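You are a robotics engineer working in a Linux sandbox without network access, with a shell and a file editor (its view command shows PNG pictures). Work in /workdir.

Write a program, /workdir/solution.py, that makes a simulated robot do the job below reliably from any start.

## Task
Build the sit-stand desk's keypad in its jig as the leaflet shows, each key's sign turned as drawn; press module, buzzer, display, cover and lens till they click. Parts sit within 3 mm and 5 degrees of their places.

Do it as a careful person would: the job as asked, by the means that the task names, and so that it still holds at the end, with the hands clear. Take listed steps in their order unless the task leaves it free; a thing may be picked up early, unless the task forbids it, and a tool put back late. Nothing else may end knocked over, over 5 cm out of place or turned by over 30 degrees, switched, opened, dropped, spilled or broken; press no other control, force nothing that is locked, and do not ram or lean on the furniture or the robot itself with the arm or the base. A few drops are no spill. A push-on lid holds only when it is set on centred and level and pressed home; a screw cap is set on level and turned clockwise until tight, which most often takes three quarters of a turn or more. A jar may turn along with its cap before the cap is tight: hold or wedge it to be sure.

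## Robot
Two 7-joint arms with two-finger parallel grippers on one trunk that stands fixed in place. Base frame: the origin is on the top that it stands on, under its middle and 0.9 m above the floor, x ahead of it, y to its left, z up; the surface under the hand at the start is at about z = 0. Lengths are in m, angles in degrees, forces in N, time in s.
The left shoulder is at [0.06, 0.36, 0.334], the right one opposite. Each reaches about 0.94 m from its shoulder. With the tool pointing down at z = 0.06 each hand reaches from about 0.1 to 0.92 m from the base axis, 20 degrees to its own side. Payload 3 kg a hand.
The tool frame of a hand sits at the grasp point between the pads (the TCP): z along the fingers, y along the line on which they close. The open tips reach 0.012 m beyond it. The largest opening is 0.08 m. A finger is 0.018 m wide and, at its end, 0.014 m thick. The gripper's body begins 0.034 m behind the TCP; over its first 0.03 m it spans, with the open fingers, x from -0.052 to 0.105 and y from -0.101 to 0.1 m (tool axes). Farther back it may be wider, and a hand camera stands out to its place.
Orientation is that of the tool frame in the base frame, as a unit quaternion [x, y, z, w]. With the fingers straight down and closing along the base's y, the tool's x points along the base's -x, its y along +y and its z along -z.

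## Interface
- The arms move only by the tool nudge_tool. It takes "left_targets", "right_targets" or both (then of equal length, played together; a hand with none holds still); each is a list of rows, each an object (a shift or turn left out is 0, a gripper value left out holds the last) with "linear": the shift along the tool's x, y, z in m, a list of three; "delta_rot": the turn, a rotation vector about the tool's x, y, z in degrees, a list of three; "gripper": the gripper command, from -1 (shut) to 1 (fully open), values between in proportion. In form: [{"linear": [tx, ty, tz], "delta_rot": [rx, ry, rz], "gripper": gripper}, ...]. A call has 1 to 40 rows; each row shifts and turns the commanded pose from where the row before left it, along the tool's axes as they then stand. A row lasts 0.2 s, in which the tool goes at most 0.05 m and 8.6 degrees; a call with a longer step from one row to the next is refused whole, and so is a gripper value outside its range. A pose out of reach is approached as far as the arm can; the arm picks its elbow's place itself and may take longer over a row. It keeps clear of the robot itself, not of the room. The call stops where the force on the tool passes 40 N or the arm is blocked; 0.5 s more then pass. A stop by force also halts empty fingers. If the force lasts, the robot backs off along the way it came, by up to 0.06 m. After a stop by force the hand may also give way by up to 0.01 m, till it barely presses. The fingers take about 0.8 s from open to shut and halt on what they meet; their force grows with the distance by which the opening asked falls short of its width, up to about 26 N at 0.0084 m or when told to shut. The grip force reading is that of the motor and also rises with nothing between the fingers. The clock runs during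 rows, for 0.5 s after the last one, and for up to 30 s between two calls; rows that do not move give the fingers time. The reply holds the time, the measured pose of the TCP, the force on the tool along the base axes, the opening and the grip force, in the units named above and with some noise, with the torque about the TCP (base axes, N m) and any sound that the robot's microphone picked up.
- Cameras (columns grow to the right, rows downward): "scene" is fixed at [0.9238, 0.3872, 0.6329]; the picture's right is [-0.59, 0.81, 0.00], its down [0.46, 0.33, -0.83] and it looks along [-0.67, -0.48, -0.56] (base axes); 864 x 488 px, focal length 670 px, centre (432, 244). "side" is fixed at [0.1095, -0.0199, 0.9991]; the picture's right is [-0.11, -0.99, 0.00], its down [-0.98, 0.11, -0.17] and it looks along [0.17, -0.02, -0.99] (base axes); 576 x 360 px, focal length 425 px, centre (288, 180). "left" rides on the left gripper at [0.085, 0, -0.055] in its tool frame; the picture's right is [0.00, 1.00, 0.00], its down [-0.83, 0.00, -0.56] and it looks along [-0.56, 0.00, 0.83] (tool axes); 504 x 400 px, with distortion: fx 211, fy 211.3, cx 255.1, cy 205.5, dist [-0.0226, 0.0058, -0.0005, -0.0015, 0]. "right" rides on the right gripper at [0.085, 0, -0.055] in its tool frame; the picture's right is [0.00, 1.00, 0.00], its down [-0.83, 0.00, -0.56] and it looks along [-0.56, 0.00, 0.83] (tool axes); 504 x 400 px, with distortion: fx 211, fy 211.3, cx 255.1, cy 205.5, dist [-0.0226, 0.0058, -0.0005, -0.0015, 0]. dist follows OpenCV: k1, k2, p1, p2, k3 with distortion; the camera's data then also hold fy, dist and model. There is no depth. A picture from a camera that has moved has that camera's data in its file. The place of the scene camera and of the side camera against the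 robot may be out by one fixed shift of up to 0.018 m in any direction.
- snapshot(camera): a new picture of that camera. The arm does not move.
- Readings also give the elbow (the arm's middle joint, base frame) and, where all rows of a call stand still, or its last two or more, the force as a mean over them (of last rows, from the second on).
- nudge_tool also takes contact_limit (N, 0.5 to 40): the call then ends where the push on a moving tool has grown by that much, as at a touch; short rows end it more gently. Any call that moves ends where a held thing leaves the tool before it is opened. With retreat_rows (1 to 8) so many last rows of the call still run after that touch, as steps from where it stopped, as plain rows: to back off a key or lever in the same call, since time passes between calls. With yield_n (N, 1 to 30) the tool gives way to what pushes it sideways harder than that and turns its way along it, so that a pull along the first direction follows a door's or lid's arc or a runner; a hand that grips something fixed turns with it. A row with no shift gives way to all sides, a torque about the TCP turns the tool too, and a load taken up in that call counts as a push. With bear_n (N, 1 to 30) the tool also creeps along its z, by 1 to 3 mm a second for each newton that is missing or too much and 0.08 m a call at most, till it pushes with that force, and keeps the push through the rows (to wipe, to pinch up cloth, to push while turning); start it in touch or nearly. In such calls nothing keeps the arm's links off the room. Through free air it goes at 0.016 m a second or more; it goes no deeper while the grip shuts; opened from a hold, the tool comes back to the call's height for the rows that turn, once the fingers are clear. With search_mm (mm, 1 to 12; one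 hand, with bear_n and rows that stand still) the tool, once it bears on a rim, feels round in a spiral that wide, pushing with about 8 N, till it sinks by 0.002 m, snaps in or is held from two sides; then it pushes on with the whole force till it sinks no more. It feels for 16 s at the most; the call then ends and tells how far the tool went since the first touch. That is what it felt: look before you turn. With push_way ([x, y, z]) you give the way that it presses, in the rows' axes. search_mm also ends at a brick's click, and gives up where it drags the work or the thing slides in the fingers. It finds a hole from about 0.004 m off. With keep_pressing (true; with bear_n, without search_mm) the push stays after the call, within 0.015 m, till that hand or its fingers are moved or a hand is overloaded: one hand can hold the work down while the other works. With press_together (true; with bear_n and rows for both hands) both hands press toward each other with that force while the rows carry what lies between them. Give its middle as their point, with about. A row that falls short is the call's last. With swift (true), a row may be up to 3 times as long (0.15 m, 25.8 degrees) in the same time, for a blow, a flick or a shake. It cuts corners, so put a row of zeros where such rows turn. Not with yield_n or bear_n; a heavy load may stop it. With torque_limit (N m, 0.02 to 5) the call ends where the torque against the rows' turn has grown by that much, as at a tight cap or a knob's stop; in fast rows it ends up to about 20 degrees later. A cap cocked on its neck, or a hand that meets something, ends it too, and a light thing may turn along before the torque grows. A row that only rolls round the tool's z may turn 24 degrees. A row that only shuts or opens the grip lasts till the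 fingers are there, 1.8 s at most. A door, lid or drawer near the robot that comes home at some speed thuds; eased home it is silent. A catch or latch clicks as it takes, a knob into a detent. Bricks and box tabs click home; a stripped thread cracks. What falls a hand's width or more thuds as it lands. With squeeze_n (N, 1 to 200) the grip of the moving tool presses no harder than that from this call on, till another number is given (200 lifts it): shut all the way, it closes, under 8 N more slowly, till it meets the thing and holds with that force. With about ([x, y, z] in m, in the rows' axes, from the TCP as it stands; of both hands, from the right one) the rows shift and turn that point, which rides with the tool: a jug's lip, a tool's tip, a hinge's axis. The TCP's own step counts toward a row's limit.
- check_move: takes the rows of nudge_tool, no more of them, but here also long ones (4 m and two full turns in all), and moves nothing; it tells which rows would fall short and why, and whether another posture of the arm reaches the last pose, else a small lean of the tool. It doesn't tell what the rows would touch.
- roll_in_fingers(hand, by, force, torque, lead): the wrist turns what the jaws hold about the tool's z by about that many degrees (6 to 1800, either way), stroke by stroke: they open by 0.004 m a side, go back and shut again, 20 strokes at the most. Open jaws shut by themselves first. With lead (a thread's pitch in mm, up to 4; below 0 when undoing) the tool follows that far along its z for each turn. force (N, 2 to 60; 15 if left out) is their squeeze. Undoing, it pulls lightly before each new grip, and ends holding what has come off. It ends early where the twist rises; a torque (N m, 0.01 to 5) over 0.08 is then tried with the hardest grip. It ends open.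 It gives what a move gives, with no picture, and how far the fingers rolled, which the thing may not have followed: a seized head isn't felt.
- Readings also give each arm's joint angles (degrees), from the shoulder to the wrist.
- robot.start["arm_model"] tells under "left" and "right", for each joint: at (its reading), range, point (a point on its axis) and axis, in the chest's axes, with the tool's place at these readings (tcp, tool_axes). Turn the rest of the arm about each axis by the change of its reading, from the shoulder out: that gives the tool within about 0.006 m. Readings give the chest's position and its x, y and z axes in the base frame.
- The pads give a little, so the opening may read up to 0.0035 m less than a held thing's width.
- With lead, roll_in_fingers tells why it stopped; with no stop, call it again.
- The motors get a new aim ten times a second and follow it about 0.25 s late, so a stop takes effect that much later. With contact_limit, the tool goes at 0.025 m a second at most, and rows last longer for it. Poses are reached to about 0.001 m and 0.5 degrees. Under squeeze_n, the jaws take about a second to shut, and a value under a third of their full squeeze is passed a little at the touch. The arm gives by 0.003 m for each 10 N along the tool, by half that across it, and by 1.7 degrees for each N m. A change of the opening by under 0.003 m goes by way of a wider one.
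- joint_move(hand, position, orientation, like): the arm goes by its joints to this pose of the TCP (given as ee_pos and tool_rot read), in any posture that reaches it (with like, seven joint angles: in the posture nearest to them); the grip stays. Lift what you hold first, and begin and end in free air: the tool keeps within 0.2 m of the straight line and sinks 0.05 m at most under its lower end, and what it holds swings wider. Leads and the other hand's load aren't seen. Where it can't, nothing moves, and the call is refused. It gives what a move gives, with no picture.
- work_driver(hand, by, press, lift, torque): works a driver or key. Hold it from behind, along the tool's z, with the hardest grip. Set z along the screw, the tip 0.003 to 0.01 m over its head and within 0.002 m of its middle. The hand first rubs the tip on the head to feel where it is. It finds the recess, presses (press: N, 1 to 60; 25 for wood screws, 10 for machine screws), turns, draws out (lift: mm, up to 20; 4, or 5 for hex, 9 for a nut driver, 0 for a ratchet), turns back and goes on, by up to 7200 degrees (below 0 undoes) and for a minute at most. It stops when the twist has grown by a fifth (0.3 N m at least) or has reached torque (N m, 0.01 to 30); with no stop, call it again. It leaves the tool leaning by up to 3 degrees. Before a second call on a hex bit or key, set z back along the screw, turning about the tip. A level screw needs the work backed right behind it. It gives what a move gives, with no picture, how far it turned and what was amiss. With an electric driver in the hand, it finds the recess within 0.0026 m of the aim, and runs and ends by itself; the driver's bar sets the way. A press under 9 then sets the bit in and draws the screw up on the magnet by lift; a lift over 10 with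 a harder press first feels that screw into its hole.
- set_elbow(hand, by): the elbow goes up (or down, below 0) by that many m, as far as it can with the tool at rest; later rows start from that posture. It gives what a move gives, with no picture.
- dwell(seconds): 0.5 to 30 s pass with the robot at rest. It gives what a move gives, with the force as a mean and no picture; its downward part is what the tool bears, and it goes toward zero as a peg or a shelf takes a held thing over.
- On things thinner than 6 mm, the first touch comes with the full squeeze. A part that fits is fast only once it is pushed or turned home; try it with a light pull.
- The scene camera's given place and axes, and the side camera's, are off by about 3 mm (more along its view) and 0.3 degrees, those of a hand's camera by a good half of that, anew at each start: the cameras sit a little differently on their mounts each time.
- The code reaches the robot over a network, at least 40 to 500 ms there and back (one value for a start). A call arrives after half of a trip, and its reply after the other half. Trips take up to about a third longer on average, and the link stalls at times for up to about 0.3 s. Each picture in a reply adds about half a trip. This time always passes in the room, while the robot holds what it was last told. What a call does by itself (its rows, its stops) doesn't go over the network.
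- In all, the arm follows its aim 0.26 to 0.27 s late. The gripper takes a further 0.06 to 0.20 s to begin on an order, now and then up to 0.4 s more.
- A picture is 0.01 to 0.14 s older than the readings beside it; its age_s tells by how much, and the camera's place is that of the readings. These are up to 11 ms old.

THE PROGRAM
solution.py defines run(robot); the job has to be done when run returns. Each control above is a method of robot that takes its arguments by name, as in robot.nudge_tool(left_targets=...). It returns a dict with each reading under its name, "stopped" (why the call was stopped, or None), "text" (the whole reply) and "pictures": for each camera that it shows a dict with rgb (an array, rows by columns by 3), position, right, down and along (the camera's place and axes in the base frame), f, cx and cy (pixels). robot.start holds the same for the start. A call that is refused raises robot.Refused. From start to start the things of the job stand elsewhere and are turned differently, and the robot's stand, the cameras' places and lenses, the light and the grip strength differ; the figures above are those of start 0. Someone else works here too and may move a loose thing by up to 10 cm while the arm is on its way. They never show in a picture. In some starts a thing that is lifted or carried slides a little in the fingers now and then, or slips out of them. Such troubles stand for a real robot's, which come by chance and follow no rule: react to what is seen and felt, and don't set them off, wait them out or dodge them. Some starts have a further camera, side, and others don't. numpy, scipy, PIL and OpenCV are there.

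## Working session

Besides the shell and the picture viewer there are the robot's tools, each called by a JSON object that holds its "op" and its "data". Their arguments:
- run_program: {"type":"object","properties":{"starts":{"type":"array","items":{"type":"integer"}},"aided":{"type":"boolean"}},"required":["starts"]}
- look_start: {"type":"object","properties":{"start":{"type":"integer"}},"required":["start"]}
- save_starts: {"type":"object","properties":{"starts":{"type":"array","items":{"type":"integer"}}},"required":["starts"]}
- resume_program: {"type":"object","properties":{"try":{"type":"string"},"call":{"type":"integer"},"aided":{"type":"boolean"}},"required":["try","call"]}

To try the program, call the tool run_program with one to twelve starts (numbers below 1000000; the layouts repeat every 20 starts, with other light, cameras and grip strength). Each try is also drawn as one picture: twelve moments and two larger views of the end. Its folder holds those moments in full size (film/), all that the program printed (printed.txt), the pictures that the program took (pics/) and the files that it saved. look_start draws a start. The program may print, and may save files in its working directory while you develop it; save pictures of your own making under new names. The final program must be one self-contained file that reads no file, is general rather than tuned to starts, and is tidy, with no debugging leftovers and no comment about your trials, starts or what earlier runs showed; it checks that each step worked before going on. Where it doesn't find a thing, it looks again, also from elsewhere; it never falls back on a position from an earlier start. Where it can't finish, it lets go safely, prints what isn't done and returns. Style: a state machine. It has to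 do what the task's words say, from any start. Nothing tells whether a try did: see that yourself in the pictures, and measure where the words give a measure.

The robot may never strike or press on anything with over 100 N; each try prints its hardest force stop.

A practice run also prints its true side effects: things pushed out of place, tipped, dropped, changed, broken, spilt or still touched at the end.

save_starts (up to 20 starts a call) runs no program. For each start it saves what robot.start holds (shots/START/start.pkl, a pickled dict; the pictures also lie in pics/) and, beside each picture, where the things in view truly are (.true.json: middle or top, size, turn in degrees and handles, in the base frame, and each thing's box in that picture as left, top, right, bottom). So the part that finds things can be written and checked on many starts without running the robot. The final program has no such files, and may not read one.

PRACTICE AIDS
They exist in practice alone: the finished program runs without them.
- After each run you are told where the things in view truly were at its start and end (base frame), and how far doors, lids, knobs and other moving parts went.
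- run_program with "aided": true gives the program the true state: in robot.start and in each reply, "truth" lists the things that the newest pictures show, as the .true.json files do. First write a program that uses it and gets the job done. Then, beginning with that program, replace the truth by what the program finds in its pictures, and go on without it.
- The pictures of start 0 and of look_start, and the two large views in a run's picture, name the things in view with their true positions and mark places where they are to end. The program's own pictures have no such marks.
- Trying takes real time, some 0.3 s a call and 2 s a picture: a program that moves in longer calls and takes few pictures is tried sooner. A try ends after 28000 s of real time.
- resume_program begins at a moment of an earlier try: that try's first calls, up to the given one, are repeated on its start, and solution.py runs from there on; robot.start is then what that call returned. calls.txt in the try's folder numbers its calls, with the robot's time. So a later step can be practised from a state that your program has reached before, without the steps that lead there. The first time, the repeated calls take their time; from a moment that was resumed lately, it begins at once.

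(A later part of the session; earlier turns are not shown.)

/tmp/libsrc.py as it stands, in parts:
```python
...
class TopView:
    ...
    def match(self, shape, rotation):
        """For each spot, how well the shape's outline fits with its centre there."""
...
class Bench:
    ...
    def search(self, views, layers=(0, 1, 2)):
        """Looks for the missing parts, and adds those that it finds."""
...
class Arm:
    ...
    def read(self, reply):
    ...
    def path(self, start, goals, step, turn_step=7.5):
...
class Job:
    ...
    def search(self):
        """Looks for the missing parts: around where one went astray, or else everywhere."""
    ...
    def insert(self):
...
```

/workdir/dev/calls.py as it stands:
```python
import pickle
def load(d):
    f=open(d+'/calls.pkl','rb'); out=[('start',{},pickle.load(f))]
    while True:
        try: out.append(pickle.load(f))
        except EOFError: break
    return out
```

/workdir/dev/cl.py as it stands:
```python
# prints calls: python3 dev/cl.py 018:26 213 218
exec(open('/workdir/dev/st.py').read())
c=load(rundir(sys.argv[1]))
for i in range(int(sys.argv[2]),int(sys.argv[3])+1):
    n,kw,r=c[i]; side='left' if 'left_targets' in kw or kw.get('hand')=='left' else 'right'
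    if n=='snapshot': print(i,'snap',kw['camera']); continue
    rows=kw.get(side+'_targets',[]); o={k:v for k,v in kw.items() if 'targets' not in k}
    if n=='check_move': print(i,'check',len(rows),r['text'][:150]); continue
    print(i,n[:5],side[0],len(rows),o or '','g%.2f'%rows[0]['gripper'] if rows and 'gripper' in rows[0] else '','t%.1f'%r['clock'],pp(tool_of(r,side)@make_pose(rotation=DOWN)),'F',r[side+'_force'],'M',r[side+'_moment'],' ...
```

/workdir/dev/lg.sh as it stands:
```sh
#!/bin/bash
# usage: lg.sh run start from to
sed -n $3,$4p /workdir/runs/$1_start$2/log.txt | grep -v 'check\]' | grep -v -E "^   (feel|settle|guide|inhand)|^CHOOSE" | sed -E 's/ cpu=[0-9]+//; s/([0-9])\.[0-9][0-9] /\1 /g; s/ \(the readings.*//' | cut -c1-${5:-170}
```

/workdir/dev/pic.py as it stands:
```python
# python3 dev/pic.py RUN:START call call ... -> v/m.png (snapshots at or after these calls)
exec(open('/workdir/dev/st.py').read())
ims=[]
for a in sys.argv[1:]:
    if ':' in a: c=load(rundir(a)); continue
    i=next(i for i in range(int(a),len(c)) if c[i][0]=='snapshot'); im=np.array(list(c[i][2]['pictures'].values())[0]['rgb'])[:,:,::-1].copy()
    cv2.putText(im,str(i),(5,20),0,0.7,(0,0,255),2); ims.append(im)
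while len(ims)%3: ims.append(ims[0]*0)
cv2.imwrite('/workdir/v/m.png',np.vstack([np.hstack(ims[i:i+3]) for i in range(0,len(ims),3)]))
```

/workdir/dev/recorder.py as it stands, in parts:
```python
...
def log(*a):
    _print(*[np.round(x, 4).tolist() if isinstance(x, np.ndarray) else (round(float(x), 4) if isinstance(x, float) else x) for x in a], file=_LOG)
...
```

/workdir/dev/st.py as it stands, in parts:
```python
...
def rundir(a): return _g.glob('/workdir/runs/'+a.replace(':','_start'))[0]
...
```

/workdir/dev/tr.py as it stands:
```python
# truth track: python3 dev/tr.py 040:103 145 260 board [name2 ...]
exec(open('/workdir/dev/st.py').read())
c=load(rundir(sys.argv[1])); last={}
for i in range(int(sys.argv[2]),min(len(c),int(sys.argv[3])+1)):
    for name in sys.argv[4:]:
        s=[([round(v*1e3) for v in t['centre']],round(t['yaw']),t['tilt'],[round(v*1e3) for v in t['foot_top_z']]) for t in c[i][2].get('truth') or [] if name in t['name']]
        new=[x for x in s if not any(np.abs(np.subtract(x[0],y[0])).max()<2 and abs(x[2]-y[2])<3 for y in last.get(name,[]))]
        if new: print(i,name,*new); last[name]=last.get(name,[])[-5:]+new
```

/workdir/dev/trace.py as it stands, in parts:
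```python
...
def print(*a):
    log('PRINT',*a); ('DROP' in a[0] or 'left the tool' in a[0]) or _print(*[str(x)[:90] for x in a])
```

```bash
cd /workdir && grep -n -E "limit at|blocked" runs/042*/log.txt | cut -c1-220; dev/lg.sh 042 119 501 567 160; dev/lg.sh 042 120 505 535 160
```

```text
runs/042_start119/log.txt:159:   [356 nudge] stopped in row 2 (right hand): the force on the tool passed its limit at 40 N (the readings are from after the stop); the commanded pose is now the measured one
NEXT_STEP #851 t=913.2 left cover
   plan left lens direct cost 0.8 open 41 grasp 340 -211 30 0 0 -89.93
INSPECT #853 t=913.2 left lens
   measure lens 340 -211 17 -0 0 89 0 moved 0.2 2
   plan left lens direct cost -0.9 open 41 grasp 340 -211 30 -0 0 -90.01
PICK #862 t=920.0 left lens
   closed 25.6
CARRY #870 t=930.9 left lens
   INJECT 9 12 [('display lens', [0.305, -0.011, 0.011], -90.0, 0)]
PRINT lens: DROP
RECOVER #873 t=934.8 left lens
SEARCH #876 t=938.4 left lens
   found lens 305 -11 8 -0 0 89 0.82
   plan left lens shift cost 0.8 open 63 grasp 304 -11 22 -0 -10 179.34
INSPECT #886 t=944.4 left lens
   measure lens 305 -10 8 0 0 89 0 moved 0.9 2
   plan left lens shift cost -0.9 open 63 grasp 304 -10 22 -0 -10 179.09
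PICK #895 t=959.6 left lens
   closed 48.6
LAY_DOWN #904 t=972.4 left lens
   plan left lens direct cost 0.4 open 41 grasp 355 38 22 -0 -0 -30.54
INSPECT #913 t=981.6 left lens
   measure lens 355 39 8 -0 -0 148 0 moved 0.7 2
   plan left lens direct cost -1.2 open 41 grasp 355 39 22 -0 -0 -31.20
PICK #922 t=989.6 left lens
   closed 25.8
CARRY #930 t=999.8 left lens
INSERT #933 t=1003.2 left lens
CHECK #940 t=1012.7 left lens
   placed lens 0 -0 2 -0 -0 -0 0 2
PRESS #945 t=1015.2 left lens
   [949 nudge] heard: snap
CHECK #951 t=1023.8 left lens
   placed lens 0 -0 0 -0 -0 -0 0 2
NEXT_STEP #956 t=1026.3 left lens
LEAVE #956 t=1026.3 left 
PRINT The keypad is built.
   closed 57.6
CARRY #846 t=965.8 right cover
   INJECT 24 28 [('keypad cover', [0.281, -0.066, 0.037], -122.0, 17)]
PRINT cover: DROP
RECOVER #849 t=973.1 right cover
SEARCH #852 t=977.0 right cover
SEARCH #860 t=985.8 right cover
   found cover 279 -65 31 1 17 -122 0.77
REVIEW #936 t=1057.0 left cover
   placed arrow key 1 0 4 1 2 -0 0 2
PRINT arrow key: it is no longer in its place
   placed arrow key -0 1 2 0 -2 1 0 2
PRINT arrow key: it is no longer in its place
   placed sit key -0 -0 5 -0 -1 1 0 2
PRINT sit key: it is no longer in its place
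Traceback (most recent call last):
  File "solution.py", line 2416, in run
    _run(rec)
    ~~~~^^^^^
  File "solution.py", line 2297, in run
```

```bash
cd /workdir && dev/lg.sh 042 119 62 175 150; python3 dev/cl.py 042:119 348 358 | cut -c1-200
```

```text
NEXT_STEP #189 t=214.2 right circuit board
   plan right radio module direct cost 0.8 open 26 grasp 290 254 24 0 -0 126.38
INSPECT #191 t=214.2 right radio module
   measure radio module 291 255 8 -0 -0 126 0 moved 0.7 2
   plan right radio module direct cost -0.9 open 26 grasp 291 255 24 -0 -0 126.15
PICK #204 t=220.9 right radio module
   closed 10.7
CARRY #213 t=231.9 right radio module
   INJECT 7 7 [('radio module', [0.245, 0.189, 0.013], -65.0, 180)]
PRINT radio module: DROP
RECOVER #216 t=235.2 right radio module
SEARCH #219 t=238.6 right radio module
   found radio module 245 189 18 99 149 -2 0.72
   plan right radio module shift cost 20.6 open 25 grasp 249 191 25 -20 44 25.16
INSPECT #229 t=245.0 right radio module
   measure radio module 245 188 18 162 77 -63 0 moved 0.5 2
   plan right radio module shift cost 18.9 open 25 grasp 250 191 26 -20 44 24.79
PICK #238 t=258.1 right radio module
   closed 16.6
LAY_DOWN #246 t=269.2 right radio module
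SEARCH #253 t=280.4 right radio module
   found radio module 359 -144 14 -77 -44 29 0.81
   plan left radio module shift cost 2.5 open 32 grasp 356 -138 27 -22 -12 -60.06
INSPECT #265 t=298.2 left radio module
   measure radio module 359 -144 14 -77 -45 30 0 moved 0.6 2
   plan left radio module shift cost 0.1 open 32 grasp 355 -138 27 -22 -13 -59.27
PICK #274 t=309.3 left radio module
   closed 17.0
LAY_DOWN #282 t=321.2 left radio module
SEARCH #289 t=334.0 left radio module
   found radio module 414 81 9 0 0 0 0.74
   plan right radio module direct cost 1.2 open 26 grasp 414 81 24 0 0 0.60
INSPECT #302 t=349.1 right radio module
   measure radio module 414 81 8 0 0 0 0 moved 0.6 2
   plan right radio module direct cost -1.0 open 26 grasp 414 81 24 0 0 0.09
PICK #311 t=358.8 right radio module
   closed 10.7
CARRY #319 t=369.3 right radio module
INSERT #322 t=372.8 right radio module
   [327 nudge] heard: snap
CHECK #329 t=380.6 right radio module
   placed radio module -0 0 0 1 -0 -0 0 2
NEXT_STEP #334 t=382.7 right radio module
   plan right buzzer direct cost 1.0 open 25 grasp 370 285 24 -0 0 90.00
INSPECT #340 t=390.7 right buzzer
   measure buzzer 371 286 9 -0 -0 0 0 moved 0.8 2
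   plan right buzzer direct cost -0.6 open 25 grasp 371 286 24 -0 -0 90.00
PICK #349 t=403.1 right buzzer
   [356 nudge] stopped in row 2 (right hand): the force on the tool passed its limit at 40 N
   closed 10.0
CARRY #357 t=413.8 right buzzer
INSERT #360 t=416.1 right buzzer
   [365 nudge] heard: snap
CHECK #367 t=423.8 right buzzer
   placed buzzer 0 0 0 0 -2 0 0 2
NEXT_STEP #372 t=425.9 right buzzer
   plan right display direct cost 1.3 open 60 grasp 365 225 24 -0 0 76.20
348 snap right
349 check 4 every row is in reach
350 nudge r 1   t404.7 372.50 287.30 60.10 0.16 0.32 89.84 F [1.5, -0.4, 0.6] M [0.02, -0.01, 0.0] o25.8 0.0 [64, 50, 0, 83, 1, 46, -26]  
351 nudge r 7 {'contact_limit': 4}  t406.7 372.60 286.70 34.00 0.16 0.32 89.84 F [-1.2, 0.1, 1.1] M [-0.02, -0.01, 0.0] o25.8 0.0 [64, 53, 0, 82, 0, 44, -26]  
352 nudge r 1   t407.5 371.30 286.90 32.90 0.08 -0.24 89.84 F [0.2, -0.2, 0.5] M [0.02, 0.02, 0.02] o25.8 0.2 [65, 53, 0, 83, 0, 44, -26]  
353 nudge r 1   t408.3 371.50 286.80 32.80 0.08 -0.24 89.84 F [0.2, 0.4, -0.1] M [0.0, -0.02, 0.02] o25.8 0.1 [64, 53, 0, 83, 0, 44, -26]  
354 nudge r 4 {'contact_limit': 4}  t409.7 371.30 286.60 23.80 0.08 -0.24 89.84 F [0.6, -0.3, -0.3] M [-0.01, 0.01, 0.0] o25.8 0.2 [66, 54, -2, 82, 2, 43, -26]  
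355 nudge r 1 {'squeeze_n': 6} g-1.00 t411.5 371.30 286.60 23.70 0.08 -0.24 90.00 F [-0.1, 0.6, 0.3] M [0.01, -0.02, 0.02] o11.4 8.5 [66, 54, -2, 82, 2, 43, -26]  
356 nudge r 2 {'squeeze_n': 200} g-1.00 t412.6 371.40 286.40 24.80 0.00 0.00 90.16 F [-0.2, 0.4, 0.4] M [-0.03, 0.01, 0.03] o10.0 42.7 [65, 54, -1, 82, 2, 44, -27] stopped in row 2 (right hand): the f
357 nudge r 3 {'contact_limit': 8}  t413.8 371.30 286.30 36.20 0.00 0.00 90.16 F [-0.8, 0.7, -0.3] M [0.02, -0.02, 0.02] o10.0 42.9 [65, 53, -1, 83, 2, 44, -27]  
358 check 8 every row is in reach
```

```bash
cd /workdir && dev/lg.sh 042 121 1 22 130; dev/lg.sh 042 121 243 281 150;  dev/lg.sh 042 125 840 911 150
```

```text
CLEAR_VIEW #0 t=0 right 
FIND_LEAFLET #2 t=10.1 left 
SURVEY #10 t=18.1 right 
   jig 250 49 15 -0 -0 90 [2.9005, 1.2002, 3.9732, -0.0131, -0.0344, -0.0089, 0.032]
   jig 250 49 15 -0 -0 90 [-0.2953, 0.1983, -0.9285, 0.0254, 0.1293, -0.1655, 0.0823]
   found key frame 245 358 8 0 0 6 0.93
   found circuit board 430 184 16 -0 0 -89 0.87
   found cover 430 -85 9 0 0 -89 0.77
   found key dome 239 280 9 0 0 -0 0.80
   found key dome 389 56 9 0 0 -0 0.79
   found display 290 -84 9 -0 0 174 0.78
   found stand key 371 -112 9 0 -0 25 0.77
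   found key dome 337 245 9 0 0 0 0.74
   found sit key 428 51 9 -0 0 -102 0.74
   found key dome 374 5 9 0 0 -0 0.71
   found lens 340 -212 17 -0 0 89 0.69
   found radio module 339 106 8 -0 -0 53 0.77
   found arrow key 353 -52 8 0 0 -41 0.74
   found arrow key 265 -309 0 0 -0 -171 0.72
   found buzzer 325 44 9 -0 -0 0 0.79
NEXT_STEP #126 t=131.5 right 
NEXT_STEP #827 t=826.3 right key dome
   plan right key dome shift cost 5.3 open 25 grasp 246 67 35 10 -12 39.87
INSPECT #828 t=826.3 right key dome
   measure key dome 251 71 16 0 -0 0 0 moved 2.1 2
RECONSIDER #835 t=862.5 right key dome
PRINT key dome: there is no way to take it
   [839 set_e] right hand out of reach, approached as far as the arm can: row 1
   unwound right 239 61 69 10 -12 39 [91.0, 19.0, -27.0, 150.0, -33.0, -2.0, 59.0] -> 379 -150 300 -0 -0 -0 [16.0, -28.0, 17.0, 151.0, 10.0, 57.0, 26.
SEARCH #840 t=900.2 right key dome
SEARCH #849 t=907.4 right key dome
SEARCH #924 t=970.5 left key dome
   found key dome 389 56 9 0 0 0 0.73
   plan right key dome direct cost 0.4 open 30 grasp 389 56 24 0 0 135.00
INSPECT #1000 t=1035.2 right key dome
   measure key dome 389 57 8 0 0 -0 0 moved 0.6 2
   plan right key dome direct cost -1.4 open 30 grasp 389 57 23 0 0 135.00
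PICK #1009 t=1053.1 right key dome
   closed 14.6
CARRY #1017 t=1064.3 right key dome
INSERT #1020 t=1066.8 right key dome
CHECK #1027 t=1075.0 right key dome
   placed key dome -0 0 0 -0 -0 -0 0 2
NEXT_STEP #1032 t=1077.4 right key dome
PICK #1548 t=1985.7 left lens
   closed 25.7
CARRY #1559 t=2001.2 left lens
INSERT #1562 t=2003.5 left lens
CHECK #1569 t=2012.1 left lens
   placed lens 0 -0 0 0 -1 0 0 2
PRESS #1574 t=2015.2 left lens
   [1578 nudge] heard: snap, pop
CHECK #1580 t=2025.2 left lens
   placed lens 0 -0 0 0 -1 0 0 2
PRESS #1585 t=2028.2 left lens
   bear None 6  261 118 46 0 0 -90 [0.0, 0.0, 1.5]
   bear None 10  261 119 46 0 0 -90 [0.2, -0.9, 1.4]
   bear None 15  262 119 47 -0 0 -90 [0.3, 0.6, -0.3]
   bear None 22  263 121 47 -0 -0 -90 [-0.2, 0.3, 0.2]
CHECK #1599 t=2051.2 left lens
   placed lens 0 -0 0 -1 -0 0 0 2
PRESS #1604 t=2054.6 left lens
   bear None 6  261 118 46 0 0 -90 [0.0, 0.5, 0.3]
   bear None 10  261 118 47 0 0 -90 [-0.3, -0.3, 0.6]
   bear None 15  261 119 47 0 0 -90 [-0.5, -0.3, -0.7]
   bear None 22  261 119 46 0 0 -90 [0.2, 0.8, 1.4]
CHECK #1618 t=2077.8 left lens
   placed lens 0 -0 0 -1 -0 0 0 2
PRINT lens: it is not home
RECOVER #1623 t=2081.0 left lens
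   plan left lens direct cost 2.0 open 41 grasp 261 118 43 -0 1 -89.72
INSPECT #1626 t=2082.5 left lens
   measure lens 261 118 28 -0 1 -89 0 moved 0.2 2
   plan left lens direct cost 0.5 open 41 grasp 261 118 43 -0 1 -89.80
PICK #1635 t=2089.1 left lens
   closed 25.6
CARRY #1644 t=2102.1 left lens
INSERT #1646 t=2103.1 left lens
   [1649 nudge] heard: pop
   [1651 nudge] heard: snap
CHECK #1653 t=2113.1 left lens
   placed lens -0 -0 3 -0 -1 -0 0 2
NEXT_STEP #1658 t=2116.2 left lens
LEAVE #1658 t=2116.2 left 
PRINT The keypad is built.
```

```bash
cd /workdir && grep -n -E "dome" runs/042_start121/log.txt | grep -E "found|vanish|measure" | cut -c1-120; dev/lg.sh 042 121 21 66 130 | grep -E "SEARCH|INSPECT|vanish|found"; python3 dev/tr.py 042:121 100 1000 dome | head -40
```

```text
9:   found key dome 239.52 280.50 9.20 0.00 0.00 -0.00 0.80
10:   found key dome 389.53 56.82 9.04 0.00 0.00 -0.00 0.79
13:   found key dome 337.57 245.55 9.36 0.00 0.00 0.00 0.74
15:   found key dome 374.50 5.58 9.04 0.00 0.00 -0.00 0.71
40:   vanished key dome 389.53 56.82 9.04 0.00 0.00 -0.00
92:   found key dome 277.54 -61.15 23.28 76.11 -1.09 -0.60 0.51
121:   vanished key dome 277.54 -61.15 23.28 76.11 -1.09 -0.60
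153:   measure key dome 374.36 6.33 9.17 0.00 0.00 -0.00 0.86 moved 0.8 2
168:   found key dome 303.61 43.23 9.26 -0.00 -0.00 0.00 0.76
172:   measure key dome 303.07 43.14 8.94 0.00 0.00 -0.00 0.84 moved 0.6 2
197:   measure key dome 337.24 247.20 9.45 -0.00 -0.00 -0.00 0.76 moved 1.7 2
220:   found key dome 250.79 71.32 18.76 -1.02 5.24 0.17 0.72
224:   measure key dome 239.48 281.05 9.26 0.00 0.00 -0.00 0.84 moved 0.6 2
247:   measure key dome 251.97 71.50 16.99 0.00 -0.00 0.17 0.82 moved 2.1 2
258:   found key dome 389.36 56.68 9.23 0.00 0.00 0.00 0.73
262:   measure key dome 389.37 57.16 8.95 0.00 0.00 -0.00 0.88 moved 0.6 2
INSPECT #128 t=131.5 right circuit board
SEARCH #150 t=189.1 right circuit board
   vanished key dome 389 56 9 0 0 -0.00
   found circuit board 366 135 16 -3 3 -87 0.94
INSPECT #160 t=193.6 right circuit board
SEARCH #193 t=238.2 right radio module
100 dome ([239, 281, 13], 90, 0, [8, 18]) ([389, 57, 13], -119, 0, [8, 18]) ([374, 6, 13], -109, 0, [8, 18]) ([337, 246, 13], 18, 0, [8, 18])
146 dome ([389, 57, 14], -119, 4, [8, 19])
558 dome ([374, 6, 25], -109, 0, [20, 30])
560 dome ([303, 43, 13], -133, 0, [8, 18])
561 dome ([239, 281, 13], 90, 0, [8, 18])
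562 dome ([389, 57, 13], -119, 0, [8, 18])
592 dome ([304, 43, 24], -133, 0, [19, 30])
593 dome ([337, 247, 13], 18, 0, [8, 18])
594 dome ([251, 71, 41], 137, 0, [36, 46])
596 dome ([251, 71, 26], 137, 0, [21, 31])
600 dome ([251, 71, 21], 137, 0, [16, 26])
601 dome ([239, 281, 13], 90, 0, [8, 18])
602 dome ([389, 57, 13], -119, 0, [8, 18])
702 dome ([337, 247, 25], 17, 0, [20, 30])
704 dome ([251, 38, 42], 16, 1, [36, 47])
706 dome ([252, 37, 26], 16, 1, [20, 31])
710 dome ([251, 37, 21], 16, 0, [16, 26])
711 dome ([251, 71, 21], 137, 0, [16, 26])
712 dome ([239, 281, 13], 90, 0, [8, 18])
713 dome ([389, 57, 13], -119, 0, [8, 18])
812 dome ([239, 281, 25], 90, 0, [20, 30])
814 dome ([251, 2, 40], 75, 0, [35, 45])
816 dome ([252, 2, 24], 75, 0, [19, 30])
817 dome ([251, 37, 21], 16, 0, [16, 26])
818 dome ([252, 3, 26], 75, 0, [21, 31]) ([251, 71, 21], 137, 0, [16, 26])
820 dome ([251, 3, 21], 76, 0, [16, 26])
821 dome ([389, 57, 13], -119, 0, [8, 18])
```

```bash
cd /workdir && python3 dev/cl.py 042:125 1562 1580 | cut -c1-190;  python3 dev/cl.py 042:125 1636 1660 | cut -c1-190; python3 dev/tr.py 042:125 1400 1660 lens cover display | tail -32; grep -E "placed (lens|cover)" runs/042_start125/log.txt; grep -c pop runs/0{37,38,39,40,42}*/log.txt | grep -v ":0"
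```

```text
1562 snap left
1563 nudge l 2   t2005.1 258.70 117.40 46.30 -0.41 -0.08 -89.84 F [0.1, 0.0, -0.1] M [0.01, -0.04, 0.02] o25.7 41.0 [27, 10, 13, 167, -38, 3, -12]  
1564 nudge l 1   t2006.0 261.40 119.00 46.30 -0.41 -0.24 -90.00 F [-0.7, -1.0, 0.1] M [-0.04, 0.02, 0.0] o25.7 41.3 [27, 10, 13, 167, -38, 3, -13]  
1565 nudge l 1   t2006.9 261.20 119.10 46.20 -0.32 -0.16 -90.00 F [-0.2, -0.3, -1.1] M [-0.01, 0.0, 0.01] o25.7 41.0 [27, 10, 13, 167, -38, 3, -13]  
1566 nudge l 1   t2007.8 260.40 117.90 46.20 -0.32 -0.16 -90.00 F [0.4, 0.3, -0.1] M [0.01, 0.01, 0.02] o25.7 40.9 [27, 10, 13, 167, -38, 4, -12]  
1567 nudge l 4 {'contact_limit': 3}  t2009.3 259.70 118.80 43.00 -0.32 -0.16 -90.00 F [0.8, 0.2, 2.7] M [-0.01, 0.01, -0.03] o25.7 41.4 [29, 11, 11, 167, -40, 3, -11] stopped in row 3 (left 
1568 nudge l 3 {'squeeze_n': 200} g-0.18 t2010.9 260.60 118.80 42.80 -0.32 -0.00 -90.00 F [0.3, -0.3, 0.2] M [-0.01, 0.02, 0.0] o32.7 0.0 [28, 11, 12, 167, -39, 3, -12]  
1569 nudge l 2   t2012.1 259.10 119.50 77.00 -0.49 0.16 -89.84 F [0.6, -0.7, 0.5] M [0.0, 0.0, 0.05] o32.7 0.1 [7, 0, 44, 171, 4, 9, -42]  
1570 snap left
1571 check 7 every row is in reach
1572 check 8 every row is in reach
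1573 nudge l 8   t2015.2 262.10 87.20 80.90 24.91 0.19 -90.25 F [0.0, -0.2, -0.6] M [0.01, 0.02, -0.02] o32.7 0.1 [18, 10, 38, 151, -27, 46, -10]  
1574 snap left
1575 nudge l 3 {'squeeze_n': 200} g-1.00 t2017.3 262.00 87.20 80.80 25.00 -0.20 -90.17 F [0.0, -0.4, -0.5] M [-0.02, -0.02, 0.02] o0.0 34.7 [19, 10, 38, 151, -28, 46, -9]  
1576 check 8 every row is in reach
1577 nudge l 8   t2019.9 259.80 118.90 56.70 0.08 0.24 -90.16 F [0.4, 0.2, 0.0] M [0.0, -0.03, -0.02] o0.0 34.2 [10, 8, 30, 168, -34, 7, -16]  
1578 nudge l 7 {'contact_limit': 3}  t2022.2 261.50 118.00 46.30 0.16 0.16 -90.16 F [0.3, -0.5, 1.9] M [-0.01, -0.02, 0.0] o0.0 34.5 [17, 11, 22, 166, -44, 6, -8] stopped in row 7 (left hand
1579 nudge l 2   t2023.4 261.50 118.50 80.30 0.08 0.24 -90.16 F [-0.8, -0.5, 1.2] M [0.03, -0.06, 0.01] o0.0 34.5 [-2, -1, 54, 170, 7, 11, -45]  
1580 nudge l 3 {'squeeze_n': 200} g0.17 t2025.2 261.40 118.20 80.60 0.16 0.16 -90.16 F [0.1, -0.5, -0.2] M [-0.03, -0.02, 0.01] o47.1 0.1 [-2, -1, 54, 170, 6, 11, -44]  
1636 nudge l 1   t2090.8 262.70 118.50 78.70 -0.65 0.97 -89.68 F [0.6, 0.0, 0.7] M [-0.01, 0.02, 0.0] o40.3 0.0 [-42, 7, 83, 169, -28, 12, -21]  
1637 nudge l 7 {'contact_limit': 4}  t2092.9 263.50 119.30 50.70 -0.65 0.97 -89.68 F [0.0, -0.3, 0.8] M [0.03, 0.01, -0.02] o40.3 0.0 [-3, 12, 38, 165, -50, 8, -5]  
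1638 nudge l 1   t2093.8 262.70 119.00 51.60 -0.65 0.97 -89.68 F [0.2, -0.3, 0.1] M [0.02, 0.02, -0.04] o40.3 0.0 [-4, 12, 39, 166, -50, 8, -5]  
1639 nudge l 1   t2094.8 262.60 119.00 51.60 -0.65 0.97 -89.68 F [0.3, 0.2, -1.0] M [0.01, -0.01, -0.04] o40.3 0.1 [-4, 12, 39, 166, -50, 8, -5]  
1640 nudge l 4 {'contact_limit': 4}  t2096.3 260.60 118.10 43.40 -0.65 0.97 -89.68 F [0.4, 0.0, -0.7] M [0.0, 0.01, 0.01] o40.3 0.0 [2, 14, 33, 164, -57, 8, 1]  
1641 nudge l 1   t2097.2 261.70 118.80 43.40 -0.65 0.97 -89.68 F [0.7, 0.1, 0.3] M [-0.03, 0.01, -0.01] o40.3 0.0 [1, 14, 33, 164, -56, 8, 0]  
1642 nudge l 1 {'squeeze_n': 6} g-1.00 t2099.6 261.70 118.80 43.30 -0.57 1.05 -90.16 F [-0.4, -0.3, -0.7] M [-0.01, 0.01, 0.04] o26.8 5.6 [1, 14, 33, 164, -57, 8, 0]  
1643 nudge l 2 {'squeeze_n': 200} g-1.00 t2100.8 261.70 118.80 43.30 -0.57 1.05 -90.16 F [-0.5, 0.4, 0.8] M [0.0, -0.02, 0.0] o25.6 41.0 [1, 14, 33, 164, -57, 8, 0]  
1644 nudge l 3 {'contact_limit': 8}  t2102.1 261.90 118.60 55.80 -0.57 1.05 -90.16 F [0.1, -0.8, -0.3] M [0.0, -0.02, 0.01] o25.6 40.9 [-6, 11, 43, 166, -46, 9, -8]  
1645 nudge l 1   t2103.1 263.30 119.50 62.10 0.32 0.16 -90.16 F [0.5, 0.4, -0.3] M [0.07, -0.04, 0.02] o25.6 40.9 [-10, 8, 48, 167, -41, 10, -11]  
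1646 snap left
1647 nudge l 2   t2104.6 261.80 119.60 45.20 -0.08 0.41 -90.00 F [0.6, -0.3, 1.4] M [-0.15, 0.11, 0.06] o25.6 41.1 [1, 13, 34, 164, -57, 8, 1]  
1648 nudge l 1   t2105.5 262.50 119.30 47.10 0.57 0.08 -90.16 F [-0.3, -0.4, 0.9] M [-0.02, 0.01, -0.06] o25.6 40.9 [1, 13, 35, 164, -55, 9, 0]  
1649 nudge l 1   t2106.6 263.50 119.40 47.30 0.00 -0.16 -89.92 F [-1.1, 0.1, 0.0] M [0.0, 0.0, -0.01] o25.6 41.1 [1, 13, 34, 164, -56, 9, 1]  pop
1650 nudge l 1   t2107.6 263.60 119.40 48.00 0.00 -0.16 -90.00 F [-0.6, -0.3, -0.1] M [0.0, -0.02, -0.03] o25.6 40.7 [1, 13, 35, 165, -56, 9, 0]  
1651 nudge l 5 {'contact_limit': 3}  t2109.3 262.10 119.30 44.20 0.00 0.00 -90.16 F [-3.1, -1.6, 0.2] M [-0.04, 0.03, -0.09] o25.6 41.5 [3, 14, 32, 164, -59, 8, 2] stopped in row 5 (left han
1652 nudge l 3 {'squeeze_n': 200} g-0.18 t2110.9 263.30 118.70 44.30 0.00 0.00 -90.16 F [0.0, 0.7, -0.4] M [0.0, -0.01, 0.02] o33.0 0.1 [2, 14, 32, 164, -58, 9, 2]  
1653 nudge l 2   t2113.1 261.90 119.50 78.80 0.40 -0.08 -90.08 F [-1.0, 0.4, -0.8] M [-0.02, 0.03, 0.01] o33.0 0.1 [25, 0, 25, 171, -1, 10, -39]  
1654 snap left
1655 check 7 every row is in reach
1656 check 8 every row is in reach
1657 nudge l 8   t2116.2 264.00 86.20 80.70 25.08 -0.25 -90.00 F [-0.1, 0.2, 0.3] M [0.0, 0.02, 0.0] o33.0 0.0 [33, 9, 23, 151, -25, 45, -12]  
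1658 snap left
1659 check 23 every row is in reach
1660 nudge l 23   t2122.2 299.00 620.40 203.10 0.11 -0.46 0.00 F [-0.2, 0.6, 0.4] M [0.01, 0.02, 0.01] o33.0 0.0 [-18, -25, -32, 162, -20, 40, -33]  
1531 display ([276, 99, 45], -88, 0, [42, 48])
1534 lens ([355, 41, 22], -90, 0, [19, 26])
1534 display ([355, 41, 22], -90, 0, [19, 26])
1535 lens ([355, 41, 16], -90, 0, [13, 19])
1535 display ([355, 41, 16], -90, 0, [13, 19])
1536 lens ([355, 41, 11], -90, 0, [8, 14])
1536 display ([261, 118, 21], -89, 0, [16, 26]) ([355, 41, 11], -90, 0, [8, 14])
1559 lens ([355, 41, 24], -89, 1, [21, 27])
1559 display ([355, 41, 24], -89, 1, [21, 27])
1561 lens ([258, 118, 52], -89, 1, [49, 56])
1561 display ([258, 118, 52], -89, 1, [49, 56])
1563 lens ([259, 117, 35], -90, 1, [32, 38])
1563 display ([259, 117, 35], -90, 1, [32, 38])
1564 lens ([261, 119, 35], -90, 1, [31, 38])
1564 display ([261, 119, 35], -90, 1, [31, 38])
1567 lens ([260, 119, 32], -90, 1, [28, 35])
1567 display ([260, 119, 32], -90, 1, [28, 35])
1568 display ([261, 118, 21], -90, 0, [16, 26])
1609 lens ([262, 119, 31], -90, 0, [28, 34])
1609 display ([262, 119, 31], -90, 0, [28, 34])
1644 lens ([262, 118, 44], -90, 0, [41, 47])
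1644 display ([262, 118, 44], -90, 0, [41, 47])
1645 lens ([263, 119, 50], -90, 1, [46, 54])
1645 cover ([253, 51, 41], -90, 1, [31, 50])
1645 display ([263, 119, 50], -90, 1, [46, 54])
1647 lens ([262, 119, 33], -90, 1, [30, 36])
1647 display ([262, 119, 33], -90, 1, [30, 36])
1648 cover ([252, 51, 26], -90, 1, [17, 35])
1648 display ([262, 119, 35], -90, 1, [31, 39])
1649 lens ([264, 119, 35], -90, 1, [31, 39])
1649 display ([264, 119, 35], -90, 1, [31, 39])
1650 display ([261, 118, 21], -89, 0, [16, 26])
   placed cover 0.31 -0.33 0.52 -1.02 -0.00 0.10 0.74 2
   placed lens 0.22 -0.58 0.70 0.34 -1.09 0.20 0.77 2
   placed lens 0.48 -0.62 0.83 0.52 -1.11 0.81 0.71 2
   placed lens 0.50 -0.68 0.78 -1.02 -0.92 0.37 0.73 2
   placed lens 0.36 -0.65 0.66 -1.02 -0.72 0.31 0.71 2
   placed lens -0.21 -0.49 3.03 -0.44 -1.24 -0.02 0.70 2
runs/038_start66/log.txt:1
runs/042_start125/log.txt:2
runs/042_start128/log.txt:1
```

```bash
cd /workdir && grep -n -E "heard|NEXT_STEP|placed (cover|lens)" runs/042_start125/log.txt | tail -22; echo; grep -n -B14 -A22 "pop" runs/042_start128/log.txt | grep -v -E "settle|inhand|guide|check\]" | cut -c1-170; echo; grep -n -B8 -A14 "pop" runs/038_start66/log.txt | grep -v -E "settle|inhand|guide|check\]" | cut -c1-170; grep -l pop runs/*/log.txt | tr '\n' ' '
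```

```text
322:NEXT_STEP #768 t=1067.8 cpu=298 right display
347:NEXT_STEP #805 t=1110.0 cpu=299 right key dome
372:NEXT_STEP #845 t=1166.5 cpu=301 left key dome
418:NEXT_STEP #918 t=1252.5 cpu=307 left key dome
459:NEXT_STEP #986 t=1338.1 cpu=313 left key dome
527:NEXT_STEP #1077 t=1432.2 cpu=320 left key frame
553:NEXT_STEP #1115 t=1474.9 cpu=321 left arrow key
618:NEXT_STEP #1218 t=1601.4 cpu=332 left arrow key
701:NEXT_STEP #1346 t=1756.7 cpu=347 left sit key
728:NEXT_STEP #1385 t=1799.8 cpu=348 left stand key
792:   [1469 nudge] heard: snap
797:   placed cover 0.31 -0.33 0.52 -1.02 -0.00 0.10 0.74 2
798:NEXT_STEP #1478 t=1907.1 cpu=362 left cover
857:   placed lens 0.22 -0.58 0.70 0.34 -1.09 0.20 0.77 2
859:   [1578 nudge] heard: snap, pop
863:   placed lens 0.48 -0.62 0.83 0.52 -1.11 0.81 0.71 2
872:   placed lens 0.50 -0.68 0.78 -1.02 -0.92 0.37 0.73 2
881:   placed lens 0.36 -0.65 0.66 -1.02 -0.72 0.31 0.71 2
902:   [1649 nudge] heard: pop
904:   [1651 nudge] heard: snap
908:   placed lens -0.21 -0.49 3.03 -0.44 -1.24 -0.02 0.70 2
909:NEXT_STEP #1658 t=2116.2 cpu=371 left lens

128-PICK #291 t=379.6 cpu=71 right display
129-   feel True  {'limit': 4, 'step': 0.004} 296.60 279.10 28.80 -13.15 -2.04 145.43 [-0.1, -0.2, 1.1]
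131-   feel True  {'limit': 4} 297.80 276.40 20.50 -12.46 -1.78 145.46 [-0.8, -0.5, 0.2]
132-   closed 45.3
133-   feel True  {'limit': 8, 'step': 0.004} 298.10 276.50 32.20 -12.46 -1.78 145.46 [-0.4, 0.0, 0.1]
134-CARRY #299 t=392.5 cpu=71 right display
138-INSERT #302 t=395.5 cpu=71 right display
140-   [307 nudge] heard: snap
141-   feel False   -0.25 0.14 0.57 -0.36 0.46 -0.03 [-2.7, -0.8, -0.8]
142:   [308 nudge] heard: pop
143-CHECK #309 t=404.9 cpu=71 right display
145-   placed display 0.01 -0.23 1.28 0.09 -0.22 0.64 0.87 2
146-PRESS #314 t=407.9 cpu=71 right display
147-   [318 nudge] heard: snap
148-   feel False   261.90 17.00 39.10 -0.24 -0.08 89.84 [0.9, -0.2, -0.2]
149-CHECK #320 t=420.9 cpu=71 right display
151-   placed display 0.33 -0.25 0.98 0.68 -1.41 0.62 0.88 2
152-NEXT_STEP #325 t=423.9 cpu=71 right display
153-CHOOSE_GRASP #325 t=423.9 cpu=71 right key dome
154-   plan right key dome direct cost 0.5 open 30 grasp 199.38 -63.16 24.09 -0.00 -0.00 -180.00
155-INSPECT #327 t=423.9 cpu=72 right key dome
156-   measure key dome 199.15 -63.24 9.08 0.00 0.00 0.00 0.78 moved 0.2 2
157-CHOOSE_GRASP #335 t=435.4 cpu=72 right key dome
158-   plan right key dome direct cost -1.3 open 30 grasp 199.15 -63.24 24.08 0.00 0.00 -180.00
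159-PICK #336 t=435.4 cpu=73 right key dome
160-   feel True  {'limit': 4, 'step': 0.004} 198.60 -64.00 32.70 -0.11 -0.23 179.89 [0.3, -0.6, 0.1]
162-   feel True  {'limit': 4} 199.70 -62.80 24.50 0.11 0.23 -179.66 [0.5, 0.1, 0.5]
163-   closed 14.5
164-   feel True  {'limit': 8, 'step': 0.004} 199.60 -63.00 36.00 0.11 0.23 -179.66 [0.5, 0.3, 0.7]

75-CARRY #211 t=298.1 cpu=62 right radio module
79-INSERT #214 t=303.7 cpu=62 right radio module
81-   [219 nudge] heard: snap
82-   feel False   -0.12 0.20 0.70 -0.15 -0.11 -0.23 [0.3, -0.4, 0.5]
83:   [220 nudge] heard: pop
84-CHECK #221 t=313.6 cpu=62 right radio module
86-   placed radio module -0.35 0.66 0.18 0.58 -0.65 0.42 0.65 2
87-PRESS #226 t=318.2 cpu=62 right radio module
88-   [230 nudge] heard: snap
89-   feel False   235.60 39.40 38.80 0.16 -0.32 90.32 [-0.4, 0.1, 1.7]
90-CHECK #232 t=332.1 cpu=62 right radio module
92-   placed radio module 0.09 0.09 0.52 -0.09 1.14 0.66 0.64 2
93-NEXT_STEP #237 t=335.4 cpu=63 right radio module
94-CHOOSE_GRASP #237 t=335.4 cpu=63 right buzzer
95-   plan left buzzer direct cost 2.0 open 25 grasp 487.55 109.00 16.13 -0.00 -0.00 0.00
96-INSPECT #241 t=344.5 cpu=64 left buzzer
97-   measure buzzer 484.74 108.89 0.58 -0.00 -0.00 0.01 0.66 moved 0.2 2
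runs/018_start20/log.txt runs/018_start21/log.txt runs/018_start23/log.txt runs/018_start26/log.txt runs/018_start27/log.txt runs/018_start28/log.txt runs/020_start24/log.txt runs/020_start29/log.txt runs/020_start31/log.txt runs/020_start32/log.txt runs/020_start35/log.txt runs/023_start24/log.txt runs/023_start25/log.txt runs/023_start30/log.txt runs/023_start33/log.txt runs/023_start34/log.txt runs/023_start37/log.txt runs/023_start38/log.txt runs/024_start22/log.txt runs/024_start40/log.txt runs/024_start41/log.txt runs/024_start43/log.txt runs/024_start46/log.txt runs/024_start47/log.txt runs/024_start48/log.txt runs/024_start49/log.txt runs/024_start52/log.txt runs/024_start55/log.txt runs/024_start59/log.txt runs/027_start48/log.txt runs/027_start52/log.txt runs/027_start59/log.txt runs/038_start66/log.txt runs/042_start125/log.txt runs/042_start128/log.txt 
```

```bash
cd /workdir && python3 - <<'E'
exec(open('/workdir/dev/st.py').read())
c=load(rundir('042:125'))
for i in range(1395,1661):
    n,kw,r=c[i]
    if r.get('heard'): print(i,'HEARD',r['heard'])
    if n=='snapshot':
        print(i,[(t['name'][-5:],np.round(np.array(t['centre'])*1e3,1).tolist(),t['tilt'],t['foot_top_z']) for t in r.get('truth') or [] if t['name'] in('keypad cover','display lens')])
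print(c[1660][2].keys()); print(c[1578][2]['text'])
print(c[1658][2]['truth'][-1])
E
python3 dev/pic.py 042:125 1570 1574 1581 1646 1654 1658
```

```text
1401 [('cover', [440.0, -148.0, 15.0], 0, [0.008, 0.022]), (' lens', [340.0, -212.0, 19.0], 0, [0.016, 0.022])]
1404 [('cover', [440.0, -148.0, 15.0], 0, [0.008, 0.022]), (' lens', [340.0, -212.0, 19.0], 0, [0.016, 0.022])]
1424 [('cover', [371.0, -75.0, 15.0], 0, [0.008, 0.022]), (' lens', [340.0, -212.0, 19.0], 0, [0.016, 0.022])]
1428 [('cover', [371.0, -75.0, 15.0], 0, [0.008, 0.022]), (' lens', [340.0, -212.0, 19.0], 0, [0.016, 0.022])]
1432 [('cover', [371.0, -75.0, 15.0], 0, [0.008, 0.022]), (' lens', [340.0, -212.0, 19.0], 0, [0.016, 0.022])]
1436 [('cover', [371.0, -75.0, 15.0], 0, [0.008, 0.022]), (' lens', [340.0, -212.0, 19.0], 0, [0.016, 0.022])]
1443 [('cover', [371.0, -75.0, 15.0], 0, [0.008, 0.022]), (' lens', [340.0, -212.0, 19.0], 0, [0.016, 0.022])]
1446 [('cover', [371.0, -75.0, 15.0], 0, [0.008, 0.022]), (' lens', [340.0, -212.0, 19.0], 0, [0.016, 0.022])]
1460 [('cover', [249.0, 51.0, 51.0], 0, [0.044, 0.059]), (' lens', [340.0, -212.0, 19.0], 0, [0.016, 0.022])]
1469 HEARD snap
1474 [('cover', [250.0, 51.0, 23.0], 0, [0.016, 0.031]), (' lens', [340.0, -212.0, 19.0], 0, [0.016, 0.022])]
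1478 [('cover', [250.0, 51.0, 23.0], 0, [0.016, 0.031]), (' lens', [340.0, -212.0, 19.0], 0, [0.016, 0.022])]
1485 [('cover', [250.0, 51.0, 23.0], 0, [0.016, 0.031]), (' lens', [340.0, -212.0, 19.0], 0, [0.016, 0.022])]
1488 [('cover', [250.0, 51.0, 23.0], 0, [0.016, 0.031]), (' lens', [340.0, -212.0, 19.0], 0, [0.016, 0.022])]
1508 [('cover', [250.0, 51.0, 23.0], 0, [0.016, 0.031]), (' lens', [277.0, 98.0, 34.0], 0, [0.031, 0.037])]
1512 [('cover', [250.0, 51.0, 23.0], 0, [0.016, 0.031]), (' lens', [277.0, 98.0, 34.0], 0, [0.031, 0.037])]
1518 [('cover', [250.0, 51.0, 23.0], 0, [0.016, 0.031]), (' lens', [277.0, 98.0, 34.0], 0, [0.031, 0.037])]
1521 [('cover', [250.0, 51.0, 23.0], 0, [0.016, 0.031]), (' lens', [277.0, 98.0, 34.0], 0, [0.031, 0.037])]
1544 [('cover', [250.0, 51.0, 23.0], 0, [0.016, 0.031]), (' lens', [355.0, 41.0, 11.0], 0, [0.008, 0.014])]
1547 [('cover', [250.0, 51.0, 23.0], 0, [0.016, 0.031]), (' lens', [355.0, 41.0, 11.0], 0, [0.008, 0.014])]
1562 [('cover', [250.0, 51.0, 23.0], 0, [0.016, 0.031]), (' lens', [258.0, 118.0, 52.0], 1, [0.049, 0.056])]
1570 [('cover', [250.0, 50.0, 23.0], 0, [0.016, 0.031]), (' lens', [260.0, 119.0, 31.0], 0, [0.028, 0.034])]
1574 [('cover', [250.0, 50.0, 23.0], 0, [0.016, 0.031]), (' lens', [260.0, 119.0, 31.0], 0, [0.028, 0.034])]
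1578 HEARD snap, pop
1581 [('cover', [250.0, 50.0, 23.0], 0, [0.016, 0.03]), (' lens', [260.0, 118.0, 31.0], 0, [0.028, 0.034])]
1585 [('cover', [250.0, 50.0, 23.0], 0, [0.016, 0.03]), (' lens', [260.0, 118.0, 31.0], 0, [0.028, 0.034])]
1600 [('cover', [251.0, 51.0, 23.0], 0, [0.016, 0.03]), (' lens', [261.0, 119.0, 31.0], 0, [0.028, 0.034])]
1604 [('cover', [251.0, 51.0, 23.0], 0, [0.016, 0.03]), (' lens', [261.0, 119.0, 31.0], 0, [0.028, 0.034])]
1619 [('cover', [252.0, 50.0, 23.0], 0, [0.016, 0.03]), (' lens', [262.0, 118.0, 31.0], 0, [0.028, 0.034])]
1623 [('cover', [252.0, 50.0, 23.0], 0, [0.016, 0.03]), (' lens', [262.0, 118.0, 31.0], 0, [0.028, 0.034])]
1631 [('cover', [252.0, 50.0, 23.0], 0, [0.016, 0.03]), (' lens', [262.0, 118.0, 31.0], 0, [0.028, 0.034])]
1634 [('cover', [252.0, 50.0, 23.0], 0, [0.016, 0.03]), (' lens', [262.0, 118.0, 31.0], 0, [0.028, 0.034])]
1646 [('cover', [253.0, 51.0, 41.0], 1, [0.031, 0.05]), (' lens', [263.0, 119.0, 50.0], 1, [0.046, 0.054])]
1649 HEARD pop
1651 HEARD snap
1654 [('cover', [251.0, 51.0, 23.0], 0, [0.016, 0.031]), (' lens', [262.0, 119.0, 32.0], 0, [0.029, 0.035])]
1658 [('cover', [251.0, 51.0, 23.0], 0, [0.016, 0.031]), (' lens', [262.0, 119.0, 32.0], 0, [0.029, 0.035])]
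dict_keys(['stopped', 'text', 'clock', 'left_ee_pos', 'left_tool_rot', 'left_force', 'left_moment', 'left_opening', 'left_finger_force', 'left_joint angles', 'left_elbow', 'right_ee_pos', 'right_tool_rot', 'right_force', 'right_moment', 'right_opening', 'right_finger_force', 'right_joint angles', 'right_elbow', "left joints allow a turn about the tool's z of", 'chest position', 'chest axes', 'truth', 'pictures'])
clock: 2022.2
left_ee_pos: [0.2615, 0.118, 0.0463]
left_tool_rot: [0.708, 0.706, 0.0, -0.002]
left_force: [0.3, -0.5, 1.9]
left_moment: [-0.01, -0.02, 0.0]
left_opening: 0.0
left_finger_force: 34.5
left_joint angles: [16.8, 10.8, 21.7, 166.0, -43.6, 5.8, -8.5]
left_elbow: [0.1799, 0.2919, 0.6313]
right_ee_pos: [-0.2669, -0.4971, 0.2004]
right_tool_rot: [0.819, 0.574, 0.002, 0.0]
right_force: [-0.1, 0.0, 0.3]
right_moment: [0.02, 0.01, -0.02]
right_opening: 0.0213
right_finger_force: 0.1
right_joint angles: [-106.3, -33.6, -56.6, 160.3, -39.1, 47.3, -19.0]
right_elbow: [0.0329, -0.2107, 0.6247]
left joints allow a turn about the tool's z of: [220.0, -210.0]
chest position: [-0.0, 0.0001, 0.3339]
chest axes: [[1.0, 0.0, 0.0], [0.0, 1.0, 0.0], [0.0, 0.0, 1.0]]
heard: snap, pop
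stopped in row 7 (left hand): the force on the tool changed by as much as was asked; the commanded pose now lies on the row's line, as far along as the tool got
{'name': 'keypad shell', 'centre': [0.251, 0.051, 0.017], 'size': [0.21, 0.058, 0.018], 'yaw': -90.0, 'tilt': 0, 'foot_top_z': [0.008, 0.027]}
```

View /workdir/v/m.png

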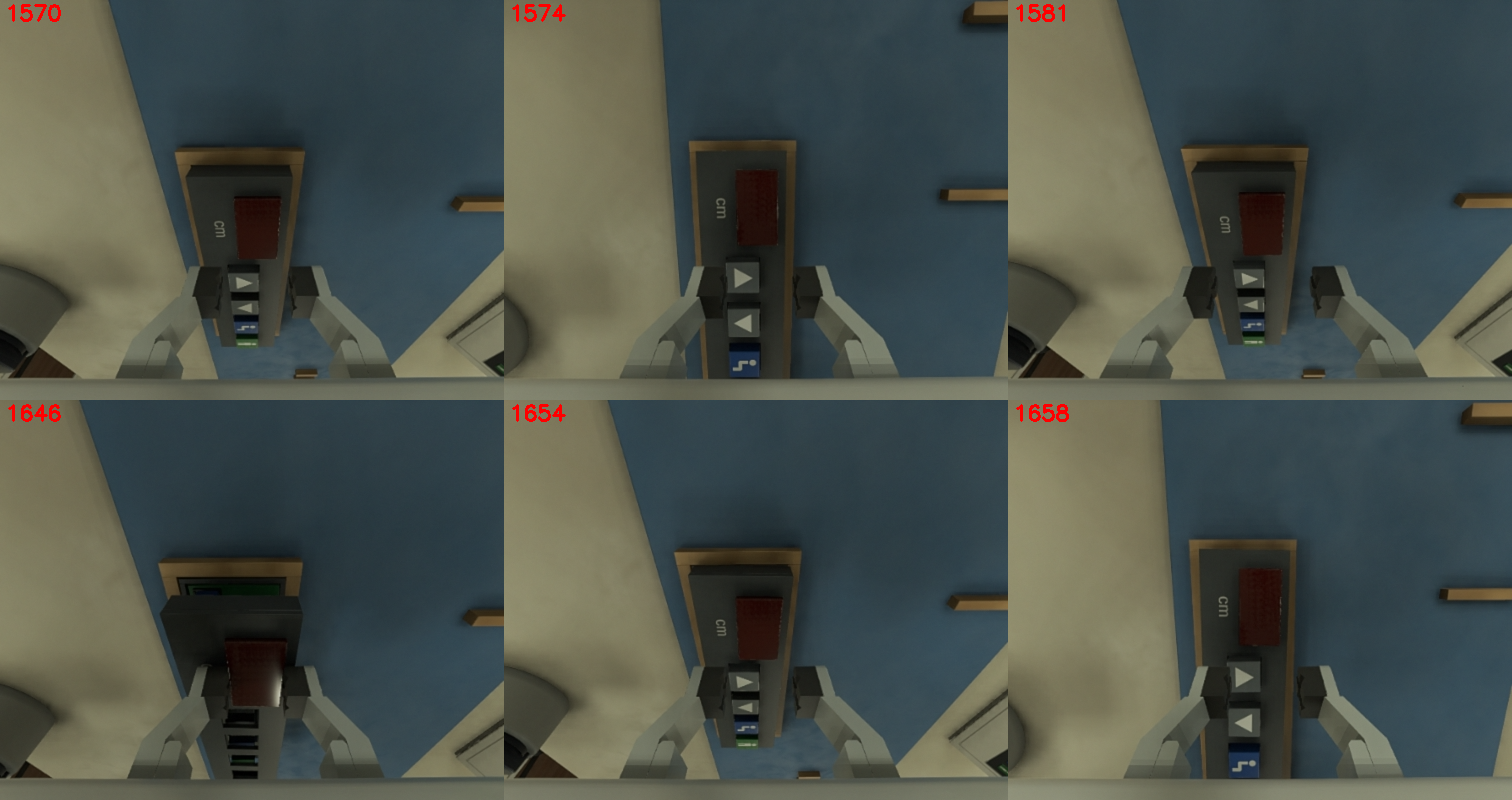

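```bash
cd /workdir && cat > dev/snd.py <<'E'
import sys,re,glob
from collections import Counter
sys.path.insert(0,'/workdir/dev')
from calls import load
C=Counter(); odd=[]
for d in [d for a in sys.argv[1:] for d in sorted(glob.glob(f'/workdir/runs/{a}*'))]:
    L=open(d+'/log.txt').read().split('\n'); st=None; last='touch'; net=0; k=0
    for l in L:
        m=re.match(r'([A-Z_]+) #(\d+) t=\S+ cpu=\d+ \w+ ?(.*)',l)
        if m:
            st=(m[1],m[3]); k=0
            if m[1]=='PRESS': C[('presses',m[3])]+=1
        if l.startswith('   bear None'): k+=1
        m=re.search(r'heard: ([^|]*)',l)
        if m:
            C[(st[0],st[1],m[1].strip(),k)]+=1; net+=m[1].count('snap')-m[1].count('pop')
    if net!=5 and 'built' in L[-3]: odd.append((d[-12:],net))
for k in sorted(C,key=str): print(k,C[k])
print(odd)
E
python3 dev/snd.py 037 038 039 040 042 | grep -v thud; python3 - <<'E'
import sys,glob
sys.path.insert(0,'/workdir/dev')
from calls import load
from collections import Counter
C=Counter()
for d in sorted(glob.glob('/workdir/runs/042*')):
    for x in load(d)[1:]:
        if x[2].get('heard') or 'heard' in x[2]['text']: C[(x[0],str(x[2].get('heard')))]+=1
print(C)
E
```

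```text
('INSERT', 'buzzer', 'snap', 0) 54
('INSERT', 'cover', 'snap', 0) 41
('INSERT', 'cover', 'snap', 1) 7
('INSERT', 'cover', 'snap', 2) 2
('INSERT', 'display', 'pop', 0) 1
('INSERT', 'display', 'snap', 0) 52
('INSERT', 'display', 'snap', 1) 2
('INSERT', 'lens', 'pop', 0) 1
('INSERT', 'lens', 'snap', 0) 17
('INSERT', 'radio module', 'pop', 0) 1
('INSERT', 'radio module', 'snap', 0) 56
('PRESS', 'buzzer', 'snap', 0) 1
('PRESS', 'display', 'snap', 0) 2
('PRESS', 'lens', 'snap', 0) 32
('PRESS', 'lens', 'snap, pop', 0) 1
('PRESS', 'radio module', 'snap', 0) 1
('presses', 'buzzer') 1
('presses', 'display') 2
('presses', 'key dome') 2
('presses', 'lens') 35
('presses', 'radio module') 12
('presses', 'stand key') 1
[('042_start125', 4)]
Counter({('nudge_tool', 'snap'): 58, ('nudge_tool', 'pop'): 2, ('nudge_tool', 'snap, pop'): 1})
```

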